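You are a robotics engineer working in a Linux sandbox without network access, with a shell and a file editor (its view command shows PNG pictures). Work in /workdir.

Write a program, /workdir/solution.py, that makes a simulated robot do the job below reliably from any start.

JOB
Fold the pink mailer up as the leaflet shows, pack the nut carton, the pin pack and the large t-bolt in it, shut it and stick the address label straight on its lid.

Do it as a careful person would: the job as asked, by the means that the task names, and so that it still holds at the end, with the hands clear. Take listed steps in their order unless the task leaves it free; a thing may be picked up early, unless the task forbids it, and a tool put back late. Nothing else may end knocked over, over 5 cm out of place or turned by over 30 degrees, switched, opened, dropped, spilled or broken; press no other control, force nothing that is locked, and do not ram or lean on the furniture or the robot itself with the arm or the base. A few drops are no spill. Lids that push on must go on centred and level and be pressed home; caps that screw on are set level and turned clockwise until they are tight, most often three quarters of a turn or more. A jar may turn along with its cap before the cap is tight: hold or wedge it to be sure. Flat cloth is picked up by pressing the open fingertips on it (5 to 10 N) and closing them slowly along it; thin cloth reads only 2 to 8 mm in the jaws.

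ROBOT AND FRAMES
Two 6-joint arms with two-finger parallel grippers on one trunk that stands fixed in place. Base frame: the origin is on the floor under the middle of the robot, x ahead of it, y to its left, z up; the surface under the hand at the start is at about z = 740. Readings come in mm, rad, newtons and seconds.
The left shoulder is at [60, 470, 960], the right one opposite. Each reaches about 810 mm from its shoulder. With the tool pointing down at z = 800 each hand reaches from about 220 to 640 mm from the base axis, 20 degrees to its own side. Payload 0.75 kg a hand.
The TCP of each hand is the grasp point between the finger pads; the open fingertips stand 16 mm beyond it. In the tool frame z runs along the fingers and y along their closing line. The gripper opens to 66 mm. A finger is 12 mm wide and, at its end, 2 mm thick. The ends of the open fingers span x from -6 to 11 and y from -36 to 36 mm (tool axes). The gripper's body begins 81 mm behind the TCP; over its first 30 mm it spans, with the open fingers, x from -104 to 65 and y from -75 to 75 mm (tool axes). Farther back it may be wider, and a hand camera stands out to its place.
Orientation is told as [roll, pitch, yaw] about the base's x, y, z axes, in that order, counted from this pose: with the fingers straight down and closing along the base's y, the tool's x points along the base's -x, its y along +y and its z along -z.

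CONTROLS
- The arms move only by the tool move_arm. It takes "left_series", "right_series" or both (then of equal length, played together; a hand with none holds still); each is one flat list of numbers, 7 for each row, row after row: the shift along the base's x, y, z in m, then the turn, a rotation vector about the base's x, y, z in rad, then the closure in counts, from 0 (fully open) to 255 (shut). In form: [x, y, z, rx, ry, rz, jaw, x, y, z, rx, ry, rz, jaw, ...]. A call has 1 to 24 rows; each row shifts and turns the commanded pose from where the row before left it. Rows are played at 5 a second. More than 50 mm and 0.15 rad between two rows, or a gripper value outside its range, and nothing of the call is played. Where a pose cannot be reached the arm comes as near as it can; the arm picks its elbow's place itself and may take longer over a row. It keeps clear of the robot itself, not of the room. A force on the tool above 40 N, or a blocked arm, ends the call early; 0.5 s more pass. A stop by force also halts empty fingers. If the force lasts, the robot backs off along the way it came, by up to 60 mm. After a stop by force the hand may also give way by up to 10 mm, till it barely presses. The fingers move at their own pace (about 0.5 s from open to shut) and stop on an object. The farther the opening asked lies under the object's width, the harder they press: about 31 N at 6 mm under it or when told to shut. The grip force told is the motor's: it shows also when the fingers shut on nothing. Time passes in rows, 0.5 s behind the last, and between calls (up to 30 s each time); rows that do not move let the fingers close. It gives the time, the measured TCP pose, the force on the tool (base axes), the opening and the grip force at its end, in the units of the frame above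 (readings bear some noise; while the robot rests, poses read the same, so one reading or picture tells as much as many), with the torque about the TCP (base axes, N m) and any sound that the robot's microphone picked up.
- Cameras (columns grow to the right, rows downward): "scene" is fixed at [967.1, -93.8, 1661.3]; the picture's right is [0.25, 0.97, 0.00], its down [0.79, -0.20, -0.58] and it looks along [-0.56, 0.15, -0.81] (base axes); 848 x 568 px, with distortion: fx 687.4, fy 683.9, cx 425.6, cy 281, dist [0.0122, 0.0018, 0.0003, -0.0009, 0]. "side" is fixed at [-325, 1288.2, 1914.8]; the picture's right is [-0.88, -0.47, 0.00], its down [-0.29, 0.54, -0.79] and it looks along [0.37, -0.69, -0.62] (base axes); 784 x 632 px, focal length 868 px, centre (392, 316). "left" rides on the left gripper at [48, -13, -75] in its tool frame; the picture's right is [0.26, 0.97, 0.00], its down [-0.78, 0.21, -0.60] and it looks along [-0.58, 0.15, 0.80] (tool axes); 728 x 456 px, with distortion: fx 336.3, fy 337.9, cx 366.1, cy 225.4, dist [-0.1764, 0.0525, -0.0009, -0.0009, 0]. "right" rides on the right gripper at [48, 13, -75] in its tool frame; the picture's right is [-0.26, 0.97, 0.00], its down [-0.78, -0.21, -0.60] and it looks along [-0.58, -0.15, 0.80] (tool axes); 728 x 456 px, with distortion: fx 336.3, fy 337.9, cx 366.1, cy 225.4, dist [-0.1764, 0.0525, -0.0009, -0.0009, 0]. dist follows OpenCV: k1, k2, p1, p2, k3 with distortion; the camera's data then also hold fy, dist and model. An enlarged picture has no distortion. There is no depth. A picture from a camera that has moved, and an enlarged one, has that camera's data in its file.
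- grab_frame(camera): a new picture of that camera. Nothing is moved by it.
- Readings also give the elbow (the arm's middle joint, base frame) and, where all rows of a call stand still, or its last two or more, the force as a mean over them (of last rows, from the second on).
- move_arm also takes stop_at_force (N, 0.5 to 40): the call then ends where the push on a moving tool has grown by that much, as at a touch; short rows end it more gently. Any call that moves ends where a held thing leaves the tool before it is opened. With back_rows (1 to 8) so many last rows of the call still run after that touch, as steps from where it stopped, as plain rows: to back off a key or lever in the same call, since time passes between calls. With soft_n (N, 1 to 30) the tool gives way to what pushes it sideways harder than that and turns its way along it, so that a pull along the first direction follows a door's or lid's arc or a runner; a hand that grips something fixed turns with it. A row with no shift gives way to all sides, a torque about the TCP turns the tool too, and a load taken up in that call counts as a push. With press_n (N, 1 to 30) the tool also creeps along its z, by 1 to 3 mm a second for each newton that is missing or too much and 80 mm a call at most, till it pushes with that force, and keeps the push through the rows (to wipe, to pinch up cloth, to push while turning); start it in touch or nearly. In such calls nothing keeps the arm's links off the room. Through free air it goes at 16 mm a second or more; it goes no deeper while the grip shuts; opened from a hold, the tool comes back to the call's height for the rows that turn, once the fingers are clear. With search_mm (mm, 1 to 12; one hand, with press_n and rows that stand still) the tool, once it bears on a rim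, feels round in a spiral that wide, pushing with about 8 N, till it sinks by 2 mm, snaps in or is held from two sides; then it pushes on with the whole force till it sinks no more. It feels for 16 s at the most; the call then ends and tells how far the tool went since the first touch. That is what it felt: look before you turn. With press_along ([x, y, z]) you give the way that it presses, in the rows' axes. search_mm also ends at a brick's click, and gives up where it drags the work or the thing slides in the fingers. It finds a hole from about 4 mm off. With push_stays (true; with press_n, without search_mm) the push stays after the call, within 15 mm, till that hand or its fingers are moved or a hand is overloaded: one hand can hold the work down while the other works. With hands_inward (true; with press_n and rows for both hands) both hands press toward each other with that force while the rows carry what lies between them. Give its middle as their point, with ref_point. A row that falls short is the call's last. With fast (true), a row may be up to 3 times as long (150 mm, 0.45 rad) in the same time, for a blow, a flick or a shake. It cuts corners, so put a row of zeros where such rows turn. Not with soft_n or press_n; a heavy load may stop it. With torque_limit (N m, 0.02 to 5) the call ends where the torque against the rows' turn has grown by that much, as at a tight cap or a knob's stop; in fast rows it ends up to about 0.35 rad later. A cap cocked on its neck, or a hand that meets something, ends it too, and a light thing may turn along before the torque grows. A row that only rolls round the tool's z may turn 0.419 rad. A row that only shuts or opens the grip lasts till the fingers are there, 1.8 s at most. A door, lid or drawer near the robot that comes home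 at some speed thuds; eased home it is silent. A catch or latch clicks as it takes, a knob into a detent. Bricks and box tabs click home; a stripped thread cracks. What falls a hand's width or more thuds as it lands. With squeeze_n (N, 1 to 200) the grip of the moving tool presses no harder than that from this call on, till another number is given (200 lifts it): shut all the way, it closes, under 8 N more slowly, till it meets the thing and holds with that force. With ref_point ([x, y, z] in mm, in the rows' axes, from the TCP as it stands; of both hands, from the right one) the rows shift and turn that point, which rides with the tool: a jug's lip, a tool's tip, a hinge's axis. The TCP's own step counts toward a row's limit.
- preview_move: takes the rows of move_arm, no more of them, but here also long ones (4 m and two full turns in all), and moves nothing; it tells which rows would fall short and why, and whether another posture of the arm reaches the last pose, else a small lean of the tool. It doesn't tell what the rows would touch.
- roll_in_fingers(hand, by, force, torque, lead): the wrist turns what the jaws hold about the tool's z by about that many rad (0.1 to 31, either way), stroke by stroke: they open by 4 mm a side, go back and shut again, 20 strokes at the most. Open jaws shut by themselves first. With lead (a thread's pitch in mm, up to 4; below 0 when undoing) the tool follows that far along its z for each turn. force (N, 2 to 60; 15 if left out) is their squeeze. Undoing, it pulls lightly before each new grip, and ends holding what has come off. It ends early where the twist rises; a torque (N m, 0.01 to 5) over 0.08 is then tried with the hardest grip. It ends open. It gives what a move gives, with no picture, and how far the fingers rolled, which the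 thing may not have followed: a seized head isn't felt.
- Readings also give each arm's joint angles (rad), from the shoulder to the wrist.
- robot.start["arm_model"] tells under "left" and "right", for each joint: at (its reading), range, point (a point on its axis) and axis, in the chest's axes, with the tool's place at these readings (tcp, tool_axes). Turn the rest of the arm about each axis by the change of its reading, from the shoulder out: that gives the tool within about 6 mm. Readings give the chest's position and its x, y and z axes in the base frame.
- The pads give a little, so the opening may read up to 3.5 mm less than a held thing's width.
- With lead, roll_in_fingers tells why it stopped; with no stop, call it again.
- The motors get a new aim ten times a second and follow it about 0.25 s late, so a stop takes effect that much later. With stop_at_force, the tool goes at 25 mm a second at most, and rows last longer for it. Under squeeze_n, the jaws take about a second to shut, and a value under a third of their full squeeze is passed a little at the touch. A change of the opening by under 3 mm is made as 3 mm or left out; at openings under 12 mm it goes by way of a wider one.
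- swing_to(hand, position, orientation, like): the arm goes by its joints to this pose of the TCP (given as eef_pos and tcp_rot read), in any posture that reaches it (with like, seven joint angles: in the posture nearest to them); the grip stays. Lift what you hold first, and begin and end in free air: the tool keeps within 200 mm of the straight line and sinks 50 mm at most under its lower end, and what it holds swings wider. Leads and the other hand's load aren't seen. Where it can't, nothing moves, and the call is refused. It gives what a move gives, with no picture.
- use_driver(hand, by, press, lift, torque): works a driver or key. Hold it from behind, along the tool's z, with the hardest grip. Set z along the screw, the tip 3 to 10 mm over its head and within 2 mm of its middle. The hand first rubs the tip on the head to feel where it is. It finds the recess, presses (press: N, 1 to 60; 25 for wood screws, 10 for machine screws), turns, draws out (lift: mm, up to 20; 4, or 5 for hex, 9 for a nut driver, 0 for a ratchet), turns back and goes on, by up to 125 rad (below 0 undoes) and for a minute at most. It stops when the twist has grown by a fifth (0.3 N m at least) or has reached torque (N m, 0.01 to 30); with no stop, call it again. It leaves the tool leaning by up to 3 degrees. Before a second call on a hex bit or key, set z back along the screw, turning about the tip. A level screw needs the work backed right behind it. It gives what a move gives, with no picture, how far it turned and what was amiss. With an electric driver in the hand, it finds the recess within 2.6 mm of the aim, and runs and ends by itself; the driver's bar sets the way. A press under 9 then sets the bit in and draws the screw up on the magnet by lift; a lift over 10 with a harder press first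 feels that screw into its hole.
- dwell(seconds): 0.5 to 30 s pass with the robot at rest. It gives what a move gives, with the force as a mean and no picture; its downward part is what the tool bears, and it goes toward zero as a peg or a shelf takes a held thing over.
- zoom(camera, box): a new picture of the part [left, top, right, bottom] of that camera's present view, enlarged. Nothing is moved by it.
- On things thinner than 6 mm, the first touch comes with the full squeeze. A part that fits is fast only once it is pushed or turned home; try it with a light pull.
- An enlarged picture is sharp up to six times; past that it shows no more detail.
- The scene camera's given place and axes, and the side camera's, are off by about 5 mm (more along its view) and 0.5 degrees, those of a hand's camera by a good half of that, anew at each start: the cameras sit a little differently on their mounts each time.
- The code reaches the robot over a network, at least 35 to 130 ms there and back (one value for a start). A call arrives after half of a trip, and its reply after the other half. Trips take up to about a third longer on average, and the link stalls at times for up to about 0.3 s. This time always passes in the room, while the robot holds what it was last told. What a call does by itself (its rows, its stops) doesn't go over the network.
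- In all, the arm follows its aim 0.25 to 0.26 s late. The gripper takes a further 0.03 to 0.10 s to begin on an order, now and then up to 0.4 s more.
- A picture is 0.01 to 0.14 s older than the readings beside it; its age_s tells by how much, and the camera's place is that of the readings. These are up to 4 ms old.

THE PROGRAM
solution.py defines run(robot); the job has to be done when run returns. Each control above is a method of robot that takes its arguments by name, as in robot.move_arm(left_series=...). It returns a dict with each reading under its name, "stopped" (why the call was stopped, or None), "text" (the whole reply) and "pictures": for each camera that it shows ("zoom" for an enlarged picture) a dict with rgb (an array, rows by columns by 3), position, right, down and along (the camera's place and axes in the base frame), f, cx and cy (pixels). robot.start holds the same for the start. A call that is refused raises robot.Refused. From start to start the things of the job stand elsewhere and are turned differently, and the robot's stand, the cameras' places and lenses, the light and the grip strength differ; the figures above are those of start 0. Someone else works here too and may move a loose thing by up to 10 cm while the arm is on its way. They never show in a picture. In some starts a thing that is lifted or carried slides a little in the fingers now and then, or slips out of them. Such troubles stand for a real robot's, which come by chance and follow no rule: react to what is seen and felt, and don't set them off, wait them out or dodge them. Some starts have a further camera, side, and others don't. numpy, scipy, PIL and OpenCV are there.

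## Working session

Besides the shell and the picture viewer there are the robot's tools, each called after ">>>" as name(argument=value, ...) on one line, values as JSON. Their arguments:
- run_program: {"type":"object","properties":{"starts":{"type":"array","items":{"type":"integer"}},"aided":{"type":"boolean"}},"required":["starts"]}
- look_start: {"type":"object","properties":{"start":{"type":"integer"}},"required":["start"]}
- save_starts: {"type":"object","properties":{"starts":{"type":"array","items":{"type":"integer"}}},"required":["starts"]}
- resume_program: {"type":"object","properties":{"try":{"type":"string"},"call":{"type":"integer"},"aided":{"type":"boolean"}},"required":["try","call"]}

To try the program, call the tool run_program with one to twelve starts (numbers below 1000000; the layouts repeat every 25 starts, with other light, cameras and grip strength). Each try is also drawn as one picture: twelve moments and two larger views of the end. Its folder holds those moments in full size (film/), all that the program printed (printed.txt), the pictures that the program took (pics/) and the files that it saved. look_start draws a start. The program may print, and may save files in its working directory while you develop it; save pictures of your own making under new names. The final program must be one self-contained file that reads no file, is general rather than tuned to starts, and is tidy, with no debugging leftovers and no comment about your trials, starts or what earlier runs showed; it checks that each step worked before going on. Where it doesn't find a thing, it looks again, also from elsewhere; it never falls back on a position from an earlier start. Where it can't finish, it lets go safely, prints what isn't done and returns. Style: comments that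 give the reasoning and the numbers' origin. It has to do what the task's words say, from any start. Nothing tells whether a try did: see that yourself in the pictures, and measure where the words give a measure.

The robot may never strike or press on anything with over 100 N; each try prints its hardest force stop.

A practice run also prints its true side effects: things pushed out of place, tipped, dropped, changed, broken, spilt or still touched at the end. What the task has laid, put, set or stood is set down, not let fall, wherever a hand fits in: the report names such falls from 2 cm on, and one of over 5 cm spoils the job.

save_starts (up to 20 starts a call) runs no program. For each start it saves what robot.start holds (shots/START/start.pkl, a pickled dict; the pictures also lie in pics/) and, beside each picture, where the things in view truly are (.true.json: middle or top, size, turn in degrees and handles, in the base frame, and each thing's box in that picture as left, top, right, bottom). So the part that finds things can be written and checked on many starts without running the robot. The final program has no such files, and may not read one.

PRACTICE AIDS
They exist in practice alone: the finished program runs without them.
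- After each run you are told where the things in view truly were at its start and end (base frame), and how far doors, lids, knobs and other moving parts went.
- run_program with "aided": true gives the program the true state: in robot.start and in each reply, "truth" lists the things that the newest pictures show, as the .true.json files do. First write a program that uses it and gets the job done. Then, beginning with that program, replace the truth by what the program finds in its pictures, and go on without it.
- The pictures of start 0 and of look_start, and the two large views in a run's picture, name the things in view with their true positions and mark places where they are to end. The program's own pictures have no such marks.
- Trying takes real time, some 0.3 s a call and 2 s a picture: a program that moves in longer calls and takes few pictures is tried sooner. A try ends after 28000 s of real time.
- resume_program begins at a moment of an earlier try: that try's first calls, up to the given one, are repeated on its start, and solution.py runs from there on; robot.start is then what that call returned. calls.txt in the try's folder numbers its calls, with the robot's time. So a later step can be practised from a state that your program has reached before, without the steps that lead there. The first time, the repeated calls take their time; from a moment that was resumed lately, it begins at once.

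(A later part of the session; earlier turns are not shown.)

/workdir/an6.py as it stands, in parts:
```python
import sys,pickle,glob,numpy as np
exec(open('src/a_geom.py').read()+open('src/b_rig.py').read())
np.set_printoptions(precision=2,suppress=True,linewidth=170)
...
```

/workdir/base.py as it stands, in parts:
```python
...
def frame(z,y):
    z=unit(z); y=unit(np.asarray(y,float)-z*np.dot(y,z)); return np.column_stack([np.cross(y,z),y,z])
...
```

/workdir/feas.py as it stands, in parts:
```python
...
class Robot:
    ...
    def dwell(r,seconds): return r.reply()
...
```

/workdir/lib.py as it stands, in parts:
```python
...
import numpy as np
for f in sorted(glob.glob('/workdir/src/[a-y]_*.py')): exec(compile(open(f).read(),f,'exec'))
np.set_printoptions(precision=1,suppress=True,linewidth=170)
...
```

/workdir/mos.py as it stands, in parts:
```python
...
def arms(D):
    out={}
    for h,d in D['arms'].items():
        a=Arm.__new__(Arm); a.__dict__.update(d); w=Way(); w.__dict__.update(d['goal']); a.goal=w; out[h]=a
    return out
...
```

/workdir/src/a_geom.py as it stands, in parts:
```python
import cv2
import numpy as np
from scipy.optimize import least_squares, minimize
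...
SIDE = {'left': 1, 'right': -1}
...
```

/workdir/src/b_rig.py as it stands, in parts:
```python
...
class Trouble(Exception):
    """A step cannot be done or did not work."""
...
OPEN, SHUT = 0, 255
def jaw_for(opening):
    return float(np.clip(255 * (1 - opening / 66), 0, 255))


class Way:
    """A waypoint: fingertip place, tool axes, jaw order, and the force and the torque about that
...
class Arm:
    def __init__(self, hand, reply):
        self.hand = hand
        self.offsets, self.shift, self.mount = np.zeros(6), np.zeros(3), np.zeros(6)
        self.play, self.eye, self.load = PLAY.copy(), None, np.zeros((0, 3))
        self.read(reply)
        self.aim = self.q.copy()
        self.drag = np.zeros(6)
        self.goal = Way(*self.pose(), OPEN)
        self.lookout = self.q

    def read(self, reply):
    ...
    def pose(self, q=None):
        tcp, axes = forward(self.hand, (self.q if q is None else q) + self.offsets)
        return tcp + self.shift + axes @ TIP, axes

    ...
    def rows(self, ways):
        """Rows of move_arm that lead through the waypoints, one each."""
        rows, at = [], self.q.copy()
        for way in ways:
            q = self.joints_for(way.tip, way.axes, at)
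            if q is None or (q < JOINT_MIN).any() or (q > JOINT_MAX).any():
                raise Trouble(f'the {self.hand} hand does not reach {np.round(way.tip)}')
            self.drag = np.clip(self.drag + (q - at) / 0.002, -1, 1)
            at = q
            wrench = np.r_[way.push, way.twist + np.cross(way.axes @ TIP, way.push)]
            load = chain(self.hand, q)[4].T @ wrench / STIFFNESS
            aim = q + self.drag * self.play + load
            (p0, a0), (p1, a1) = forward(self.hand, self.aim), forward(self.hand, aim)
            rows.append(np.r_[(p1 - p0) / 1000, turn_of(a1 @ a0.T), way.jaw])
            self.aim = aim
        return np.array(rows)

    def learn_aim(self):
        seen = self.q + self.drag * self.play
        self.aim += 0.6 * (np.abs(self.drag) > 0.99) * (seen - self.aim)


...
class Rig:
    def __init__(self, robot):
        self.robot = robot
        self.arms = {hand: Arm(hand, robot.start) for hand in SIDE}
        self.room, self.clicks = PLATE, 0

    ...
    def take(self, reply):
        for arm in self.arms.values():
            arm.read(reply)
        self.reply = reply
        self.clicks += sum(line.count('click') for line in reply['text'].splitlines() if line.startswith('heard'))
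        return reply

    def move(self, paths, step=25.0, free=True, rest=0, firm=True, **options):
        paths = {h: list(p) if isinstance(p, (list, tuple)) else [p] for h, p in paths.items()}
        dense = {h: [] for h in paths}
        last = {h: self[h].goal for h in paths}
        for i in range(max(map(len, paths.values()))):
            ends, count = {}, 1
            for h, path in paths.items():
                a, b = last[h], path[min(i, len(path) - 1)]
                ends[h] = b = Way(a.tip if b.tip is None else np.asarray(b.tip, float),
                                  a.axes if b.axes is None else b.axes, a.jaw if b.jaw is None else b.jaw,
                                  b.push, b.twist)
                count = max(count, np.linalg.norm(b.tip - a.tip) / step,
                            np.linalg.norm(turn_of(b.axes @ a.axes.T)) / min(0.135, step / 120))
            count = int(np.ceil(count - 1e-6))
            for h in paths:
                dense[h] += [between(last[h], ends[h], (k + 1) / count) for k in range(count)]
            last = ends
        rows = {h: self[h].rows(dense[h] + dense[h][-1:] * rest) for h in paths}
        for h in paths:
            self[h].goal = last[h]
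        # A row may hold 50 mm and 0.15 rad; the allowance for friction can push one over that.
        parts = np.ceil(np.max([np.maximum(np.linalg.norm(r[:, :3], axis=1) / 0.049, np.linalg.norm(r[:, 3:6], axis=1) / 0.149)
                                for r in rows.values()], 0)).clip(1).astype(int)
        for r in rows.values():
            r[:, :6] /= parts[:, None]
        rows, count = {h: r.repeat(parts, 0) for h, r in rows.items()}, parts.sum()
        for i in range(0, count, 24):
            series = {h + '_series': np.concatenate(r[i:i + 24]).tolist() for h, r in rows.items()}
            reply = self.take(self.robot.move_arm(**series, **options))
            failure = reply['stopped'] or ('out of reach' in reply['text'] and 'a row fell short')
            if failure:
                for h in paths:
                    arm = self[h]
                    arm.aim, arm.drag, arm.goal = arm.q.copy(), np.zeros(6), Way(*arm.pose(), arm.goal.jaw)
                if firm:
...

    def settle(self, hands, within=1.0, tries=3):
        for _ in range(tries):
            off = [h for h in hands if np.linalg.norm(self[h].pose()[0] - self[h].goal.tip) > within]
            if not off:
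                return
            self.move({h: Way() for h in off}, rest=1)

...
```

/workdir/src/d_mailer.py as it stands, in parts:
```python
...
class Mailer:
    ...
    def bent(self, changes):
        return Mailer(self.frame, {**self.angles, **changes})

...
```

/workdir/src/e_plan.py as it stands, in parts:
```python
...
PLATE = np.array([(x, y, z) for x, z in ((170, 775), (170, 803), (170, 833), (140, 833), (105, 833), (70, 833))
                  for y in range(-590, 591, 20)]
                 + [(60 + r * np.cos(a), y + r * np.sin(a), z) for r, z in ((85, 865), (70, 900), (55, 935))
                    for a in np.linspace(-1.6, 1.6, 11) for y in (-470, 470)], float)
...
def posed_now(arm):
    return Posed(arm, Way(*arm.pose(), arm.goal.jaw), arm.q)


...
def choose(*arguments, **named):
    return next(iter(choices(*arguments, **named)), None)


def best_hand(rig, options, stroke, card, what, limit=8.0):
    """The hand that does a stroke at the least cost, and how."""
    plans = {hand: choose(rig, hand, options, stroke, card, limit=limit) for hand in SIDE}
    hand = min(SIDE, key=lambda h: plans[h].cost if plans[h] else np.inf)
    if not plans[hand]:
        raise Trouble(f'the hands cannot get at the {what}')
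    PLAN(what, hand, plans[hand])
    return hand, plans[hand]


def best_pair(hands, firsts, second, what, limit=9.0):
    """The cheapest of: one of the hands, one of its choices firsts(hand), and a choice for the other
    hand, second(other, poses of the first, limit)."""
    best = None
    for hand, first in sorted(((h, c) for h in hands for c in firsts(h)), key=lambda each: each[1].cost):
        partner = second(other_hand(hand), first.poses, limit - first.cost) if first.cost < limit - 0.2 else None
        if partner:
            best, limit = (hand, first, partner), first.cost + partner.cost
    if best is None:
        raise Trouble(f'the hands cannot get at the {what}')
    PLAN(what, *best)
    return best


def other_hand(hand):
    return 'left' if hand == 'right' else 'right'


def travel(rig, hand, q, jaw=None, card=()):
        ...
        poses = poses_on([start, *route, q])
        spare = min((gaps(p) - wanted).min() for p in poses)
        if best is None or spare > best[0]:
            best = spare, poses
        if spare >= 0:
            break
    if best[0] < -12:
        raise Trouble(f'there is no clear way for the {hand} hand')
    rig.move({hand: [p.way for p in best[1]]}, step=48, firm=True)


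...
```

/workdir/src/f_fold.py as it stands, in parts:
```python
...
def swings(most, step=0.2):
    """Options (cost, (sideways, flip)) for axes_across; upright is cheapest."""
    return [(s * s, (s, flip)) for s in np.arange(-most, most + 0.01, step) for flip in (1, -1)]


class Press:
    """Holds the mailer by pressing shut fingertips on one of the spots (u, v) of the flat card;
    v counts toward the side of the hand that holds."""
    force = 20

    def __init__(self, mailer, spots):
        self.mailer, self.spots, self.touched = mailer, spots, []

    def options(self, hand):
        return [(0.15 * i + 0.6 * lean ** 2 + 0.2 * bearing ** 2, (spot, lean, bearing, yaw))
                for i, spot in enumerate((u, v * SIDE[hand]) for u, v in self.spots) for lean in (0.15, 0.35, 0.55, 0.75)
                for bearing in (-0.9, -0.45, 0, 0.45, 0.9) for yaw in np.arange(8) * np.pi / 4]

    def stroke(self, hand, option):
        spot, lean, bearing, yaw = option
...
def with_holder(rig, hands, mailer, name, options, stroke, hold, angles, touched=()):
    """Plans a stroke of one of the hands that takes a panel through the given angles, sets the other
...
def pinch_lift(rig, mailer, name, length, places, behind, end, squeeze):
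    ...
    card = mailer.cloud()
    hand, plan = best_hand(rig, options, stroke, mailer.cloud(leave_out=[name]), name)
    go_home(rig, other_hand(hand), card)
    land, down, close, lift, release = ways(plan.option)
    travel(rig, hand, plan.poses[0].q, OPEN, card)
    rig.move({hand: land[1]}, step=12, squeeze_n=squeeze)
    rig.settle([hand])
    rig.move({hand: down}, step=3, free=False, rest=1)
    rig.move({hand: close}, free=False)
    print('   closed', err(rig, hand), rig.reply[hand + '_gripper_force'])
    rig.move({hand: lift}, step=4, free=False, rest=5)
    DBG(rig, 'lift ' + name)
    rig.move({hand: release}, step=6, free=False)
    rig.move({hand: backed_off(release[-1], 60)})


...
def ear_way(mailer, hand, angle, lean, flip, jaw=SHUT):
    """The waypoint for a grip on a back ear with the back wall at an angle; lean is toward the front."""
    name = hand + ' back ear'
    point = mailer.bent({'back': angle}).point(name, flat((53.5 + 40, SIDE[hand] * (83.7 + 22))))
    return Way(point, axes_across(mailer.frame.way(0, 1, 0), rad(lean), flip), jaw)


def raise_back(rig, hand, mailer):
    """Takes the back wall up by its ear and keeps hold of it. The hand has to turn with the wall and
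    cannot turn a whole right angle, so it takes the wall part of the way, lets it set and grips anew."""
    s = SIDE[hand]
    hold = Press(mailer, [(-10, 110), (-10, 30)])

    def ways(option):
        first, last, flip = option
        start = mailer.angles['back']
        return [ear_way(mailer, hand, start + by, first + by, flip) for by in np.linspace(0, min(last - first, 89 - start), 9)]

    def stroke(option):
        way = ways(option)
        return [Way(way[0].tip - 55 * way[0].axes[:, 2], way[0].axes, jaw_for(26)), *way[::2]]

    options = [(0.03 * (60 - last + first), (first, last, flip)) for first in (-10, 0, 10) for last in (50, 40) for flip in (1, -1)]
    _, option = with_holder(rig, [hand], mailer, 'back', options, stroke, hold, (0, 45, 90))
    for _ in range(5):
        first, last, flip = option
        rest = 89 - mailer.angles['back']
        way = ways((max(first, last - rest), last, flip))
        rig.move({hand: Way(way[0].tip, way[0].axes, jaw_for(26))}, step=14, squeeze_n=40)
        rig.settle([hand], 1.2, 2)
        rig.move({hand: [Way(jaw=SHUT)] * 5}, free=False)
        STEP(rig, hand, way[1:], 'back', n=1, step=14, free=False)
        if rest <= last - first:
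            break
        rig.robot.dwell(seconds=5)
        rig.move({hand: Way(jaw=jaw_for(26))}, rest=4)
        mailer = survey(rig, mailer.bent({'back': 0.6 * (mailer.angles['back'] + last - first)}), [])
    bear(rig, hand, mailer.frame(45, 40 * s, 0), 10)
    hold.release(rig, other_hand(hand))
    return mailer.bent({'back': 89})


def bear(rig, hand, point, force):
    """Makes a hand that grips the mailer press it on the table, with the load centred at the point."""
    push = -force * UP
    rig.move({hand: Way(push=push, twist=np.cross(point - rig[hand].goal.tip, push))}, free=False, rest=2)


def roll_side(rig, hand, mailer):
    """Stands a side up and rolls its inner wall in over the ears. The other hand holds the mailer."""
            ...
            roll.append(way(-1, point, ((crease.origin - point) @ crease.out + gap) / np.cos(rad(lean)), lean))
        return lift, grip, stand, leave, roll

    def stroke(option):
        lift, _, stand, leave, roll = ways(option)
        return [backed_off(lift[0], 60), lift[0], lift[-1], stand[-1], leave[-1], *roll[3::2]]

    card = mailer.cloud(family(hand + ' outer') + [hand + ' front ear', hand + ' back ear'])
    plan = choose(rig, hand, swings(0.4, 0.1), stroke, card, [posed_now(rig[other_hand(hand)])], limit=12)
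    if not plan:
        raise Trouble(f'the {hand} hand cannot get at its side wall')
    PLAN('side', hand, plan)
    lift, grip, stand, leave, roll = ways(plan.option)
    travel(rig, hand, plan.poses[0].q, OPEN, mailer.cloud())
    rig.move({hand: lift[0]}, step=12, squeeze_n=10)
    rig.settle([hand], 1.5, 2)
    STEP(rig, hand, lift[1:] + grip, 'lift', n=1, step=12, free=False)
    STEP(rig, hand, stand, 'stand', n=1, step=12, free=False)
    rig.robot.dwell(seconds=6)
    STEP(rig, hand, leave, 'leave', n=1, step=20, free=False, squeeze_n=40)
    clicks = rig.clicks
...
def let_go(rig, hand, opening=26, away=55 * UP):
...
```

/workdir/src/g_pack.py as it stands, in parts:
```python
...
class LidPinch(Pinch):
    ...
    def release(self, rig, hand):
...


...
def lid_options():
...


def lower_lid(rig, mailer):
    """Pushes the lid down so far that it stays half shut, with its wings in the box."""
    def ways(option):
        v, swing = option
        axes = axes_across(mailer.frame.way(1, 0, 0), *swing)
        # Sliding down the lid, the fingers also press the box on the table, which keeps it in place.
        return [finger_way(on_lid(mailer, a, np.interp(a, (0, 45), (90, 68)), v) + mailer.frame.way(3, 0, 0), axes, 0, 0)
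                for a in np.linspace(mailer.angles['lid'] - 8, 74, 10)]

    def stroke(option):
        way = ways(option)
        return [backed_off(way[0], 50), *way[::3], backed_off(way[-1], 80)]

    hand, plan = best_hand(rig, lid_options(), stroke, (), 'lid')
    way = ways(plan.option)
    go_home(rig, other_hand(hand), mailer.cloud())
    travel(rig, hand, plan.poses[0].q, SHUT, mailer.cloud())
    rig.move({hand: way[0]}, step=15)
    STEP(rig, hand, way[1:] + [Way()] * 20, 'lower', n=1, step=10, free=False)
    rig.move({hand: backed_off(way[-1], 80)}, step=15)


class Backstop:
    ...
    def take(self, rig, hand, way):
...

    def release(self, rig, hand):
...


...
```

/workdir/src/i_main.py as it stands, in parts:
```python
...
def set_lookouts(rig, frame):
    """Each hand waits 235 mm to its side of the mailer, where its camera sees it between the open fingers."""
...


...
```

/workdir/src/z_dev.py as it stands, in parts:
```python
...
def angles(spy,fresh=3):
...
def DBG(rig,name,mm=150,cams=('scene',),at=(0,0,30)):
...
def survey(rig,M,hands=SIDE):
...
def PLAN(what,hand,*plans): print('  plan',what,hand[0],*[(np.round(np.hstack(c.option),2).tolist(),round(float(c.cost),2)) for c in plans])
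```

View /workdir/v/a.png

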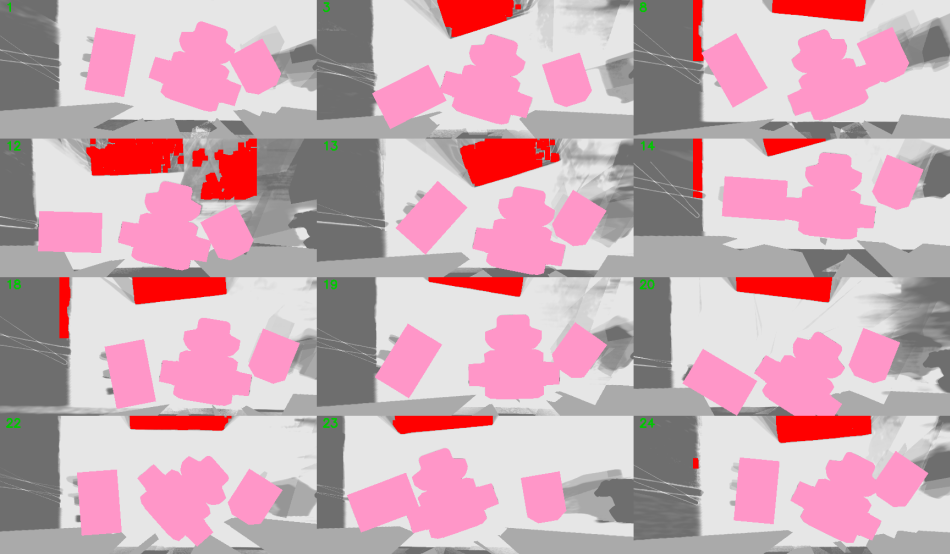

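```bash
cd /workdir; cp -r src src_0500; python3 - <<'E'
import re
def edit(p,*pairs):
    p='/workdir/src/'+p; s=open(p).read()
    for a,b in pairs:
        assert s.count(a)==1,(p,a,s.count(a)); s=s.replace(a,b)
    open(p,'w').write(s)
open('/workdir/ed.py','w').write('''def edit(p,*pairs):
    p='/workdir/src/'+p; s=open(p).read()
    for a,b in pairs:
        assert s.count(a)==1,(p,a,s.count(a)); s=s.replace(a,b)
    open(p,'w').write(s)
def between(p,a,b,new):
    """replace from a up to (not including) b; b None = to the end"""
    p='/workdir/src/'+p; s=open(p).read(); i=s.index(a); j=len(s) if b is None else s.index(b,i)
    open(p,'w').write(s[:i]+new+s[j:])
''')
from ed import *
edit('a_geom.py',("import cv2\n","import copy\n\nimport cv2\n"))
edit('b_rig.py',("            self.aim = aim\n        return np.array(rows)","            self.aim, self.end = aim, q\n        return np.array(rows)"),
 ("        self.lookout = self.q\n","        self.lookout = self.end = self.q\n"),
 ("self.room, self.clicks = PLATE, 0","self.room, self.clicks, self.cost = PLATE, 0, 0.0"),
 ("        self.reply = reply\n",""),
 ("def move(self, paths, step=25.0, free=True, rest=0, firm=True, **options):","def move(self, paths, step=25.0, free=True, rest=0, **options):"),
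 ("""            self[h].goal = last[h]
""","""            self[h].goal = last[h]
        self.play(rows, options)
        if free:
            for h in paths:
                self[h].learn_aim()

    def play(self, rows, options):
"""))
between('b_rig.py',"                for h in paths:\n                    arm = self[h]","    def settle(","""                for h in rows:
                    self[h].stop()
                raise Trouble(f'a move was stopped: {failure}')

    def wait(self, seconds):
        self.take(self.robot.dwell(seconds=seconds))

    def check(self, condition, complaint):
        if not condition:
            raise Trouble(complaint)

""")
edit('b_rig.py',("    def learn_aim(self):","""    def stop(self):
        \"\"\"After a stop the robot aims at where it is.\"\"\"
        self.aim, self.drag, self.goal = self.q.copy(), np.zeros(6), Way(*self.pose(), self.goal.jaw)

    def learn_aim(self):"""))
s=open('/workdir/src/b_rig.py').read()
s+='''

class Rehearsal(Rig):
    """A rig that only pretends to move, to find out whether a step can be done and at what cost."""

    def __init__(self, rig, frame):
        self.arms = {hand: copy.copy(arm) for hand, arm in rig.arms.items()}
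        self.room, self.clicks, self.cost = rig.room, 0, 0.0
        set_lookouts(self, frame)
        for arm in self.arms.values():
            arm.q = arm.lookout
            arm.stop()

    def play(self, rows, options):
        for hand in rows:
            self[hand].q = self[hand].end
        self.clicks += 2

    def settle(self, *arguments):
        pass

    wait = check = settle
'''
open('/workdir/src/b_rig.py','w').write(s)
edit('e_plan.py',("    PLAN(what, hand, plans[hand])\n","    rig.cost = max(rig.cost, plans[hand].cost)\n"),
 ("def best_hand(rig, options, stroke, card, what, limit=8.0):","def best_hand(rig, hands, options, stroke, card, what, others=(), limit=9.0):"),
 ("""choose(rig, hand, options, stroke, card, limit=limit) for hand in SIDE}
    hand = min(SIDE,""","""choose(rig, hand, options, stroke, card, others, limit=limit) for hand in hands}
    hand = min(hands,"""),
 ("def best_pair(hands, firsts","def best_pair(rig, hands, firsts"),("    PLAN(what, *best)\n","    rig.cost = max(rig.cost, limit)\n"),
 (", step=48, firm=True)",", step=48)"))
p='/workdir/src/f_fold.py'; s=open(p).read()
s=re.sub(r"\n *(DBG|print)\(.*","",s)
s=re.sub(r"STEP\(rig, hand, (.*?), (?:name|'\w+')(?:, n=\d)?, step",r"rig.move({hand: \1}, step",s)
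s=re.sub(r"rig.robot.dwell\(seconds=(\w+)\)",r"rig.wait(\1)",s); open(p,'w').write(s)
p='/workdir/src/g_pack.py'; s=open(p).read()
s=re.sub(r"\n *(DBG|print)\(.*","",s)
s=re.sub(r"STEP\(rig, hand, (.*?), (?:name|'\w+')(?:, n=\d)?, step",r"rig.move({hand: \1}, step",s)
s=re.sub(r"rig.robot.dwell\(seconds=(\w+)\)",r"rig.wait(\1)",s); open(p,'w').write(s)
edit('f_fold.py',("best_pair(hands,","best_pair(rig, hands,"),("best_hand(rig, options","best_hand(rig, SIDE, options"),
 ("""    force = 20

    def __init__(self, mailer, spots):
        self.mailer, self.spots, self.touched = mailer, spots, []""","""
    def __init__(self, mailer, spots, force=20):
        self.mailer, self.spots, self.force, self.touched = mailer, spots, force, []"""),
 ("""    plan = choose(rig, hand, swings(0.4, 0.1), stroke, card, [posed_now(rig[other_hand(hand)])], limit=12)
    if not plan:
        raise Trouble(f'the {hand} hand cannot get at its side wall')
    PLAN('side', hand, plan)
""","""    _, plan = best_hand(rig, [hand], swings(0.4, 0.1), stroke, card, hand + ' wall', [posed_now(rig[other_hand(hand)])], 12)
"""))
between('f_fold.py',"def raise_back(","def bear(",'''def raise_back(rig, hand, mailer):
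    """Takes the back wall up by its ear and keeps hold of it. The hand has to turn with the wall and
    cannot turn a whole right angle, so it takes the wall part of the way, lets it set and grips anew."""
    def ways(option):
        first, last, flip = option
        start = mailer.angles['back']
        return [ear_way(mailer, hand, start + by, first + by, flip) for by in np.linspace(0, last - first, 9)]

    def stroke(option):
        way = ways(option)
        return [Way(way[0].tip - 55 * way[0].axes[:, 2], way[0].axes, jaw_for(26)), *way[::2]]

    for _ in range(5):
        rest = 89 - mailer.angles['back']
        spans = {min(span, rest) for span in (64, 52, 40)}
        options = [(0.05 * (max(spans) - span) + (span < rest) + 0.02 * abs(50 - last), (last - span, last, flip))
                   for span in spans for last in (54, 44, 34) for flip in (1, -1) if last - span > -15]
        hold = Press(mailer, [(-10, 110), (-10, 30), (-25, 130)])
        first, last, _ = option = with_holder(rig, [hand], mailer, 'back', options, stroke, hold, (90 - rest, 60, 90))[1]
        way = ways(option)
        rig.move({hand: Way(way[0].tip, way[0].axes, jaw_for(26))}, step=14, squeeze_n=40)
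        rig.settle([hand], 1.2, 2)
        rig.move({hand: [Way(jaw=SHUT)] * 5}, free=False)
        rig.move({hand: way[1:]}, step=14, free=False)
        if last - first > rest - 0.1:
            bear(rig, hand, mailer.frame(45, 40 * SIDE[hand], 0), 10)
            hold.release(rig, other_hand(hand))
            return mailer.bent({'back': 89})
        rig.wait(5)
        # Led back a little way, the wall does not snap out of the fingers.
        rig.move({hand: way[:4:-1]}, step=14, free=False)
        let_go(rig, hand, away=-55 * way[5].axes[:, 2])
        hold.release(rig, other_hand(hand))
        mailer = survey(rig, mailer.bent({'back': 0.5 * (89 - rest + last - first)}), {'back': (0, 75)})
    raise Trouble('the back wall does not stay up')


''')
edit('f_fold.py',("def bear(rig","""def form_box(rig, hand, mailer):
    \"\"\"One hand holds the back wall up while the other rolls its side in and then holds that.\"\"\"
    other = other_hand(hand)
    mailer = survey(rig, raise_back(rig, hand, mailer), {}, [other])
    roll_side(rig, other, mailer)
    let_go(rig, hand)
    mailer = survey(rig, mailer.bent(finished_side(other)), {}, [hand])
    roll_side(rig, hand, mailer)
    for each in SIDE:
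        let_go(rig, each)


def finished_side(side):
    return dict.fromkeys(['front', 'back'] + [f'{side} {part}' for part in ('front ear', 'back ear', 'outer', 'top', 'inner')], 90)


def bear(rig"""),
 ("    rig.move({hand: close}, free=False)\n","    rig.move({hand: close}, free=False)\n"))
edit('g_pack.py',("best_hand(rig, lid_options()","best_hand(rig, SIDE, lid_options()"))
E
grep -n "STEP\|DBG\|PLAN\|robot\." src/[a-i]*.py
```

```text
src/a_geom.py:61:# Link lengths and joint ranges are those of robot.start["arm_model"], without its idle third joint.
src/b_rig.py:95:        self.arms = {hand: Arm(hand, robot.start) for hand in SIDE}
src/b_rig.py:141:            reply = self.take(self.robot.move_arm(**series, **options))
src/b_rig.py:149:        self.take(self.robot.dwell(seconds=seconds))
src/b_rig.py:163:        camera = Camera(self.robot.grab_frame(camera=name)['pictures'][name])
src/b_rig.py:182:        return arm.true_camera(Camera(self.robot.zoom(camera=hand, box=box)['pictures']['zoom']))
src/h_label.py:42:    PLAN('label', 'right', plan)
src/h_label.py:48:    LSTEP(rig, hand, come[2:], 'come', step=5)
src/h_label.py:49:    LSTEP(rig, hand, lift, 'lift', step=4)
src/h_label.py:50:    LSTEP(rig, hand, close, 'close', step=8)
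src/h_label.py:52:        LSTEP(rig, hand, [w], 'peel', step=6, free=False)
src/h_label.py:77:    PLAN('lay', 'right', plan)
src/h_label.py:82:    LDBG(rig, 'come')
src/h_label.py:84:        LSTEP(rig, hand, part, 'lay', step=5)
src/h_label.py:87:    LSTEP(rig, hand, [Way(end.tip + c * o / 2, jaw=jaw_for(o)) for o in (4, 8, 12, 16, 16, 16)], 'open', step=5)
src/h_label.py:90:        LSTEP(rig, hand, [Way(end.tip + lid.way(*by))], 'away', step=3)
src/h_label.py:92:    LDBG(rig, 'up', 100)
src/i_main.py:68:            told = Camera(rig.robot.grab_frame(camera=hand)['pictures'][hand])
```

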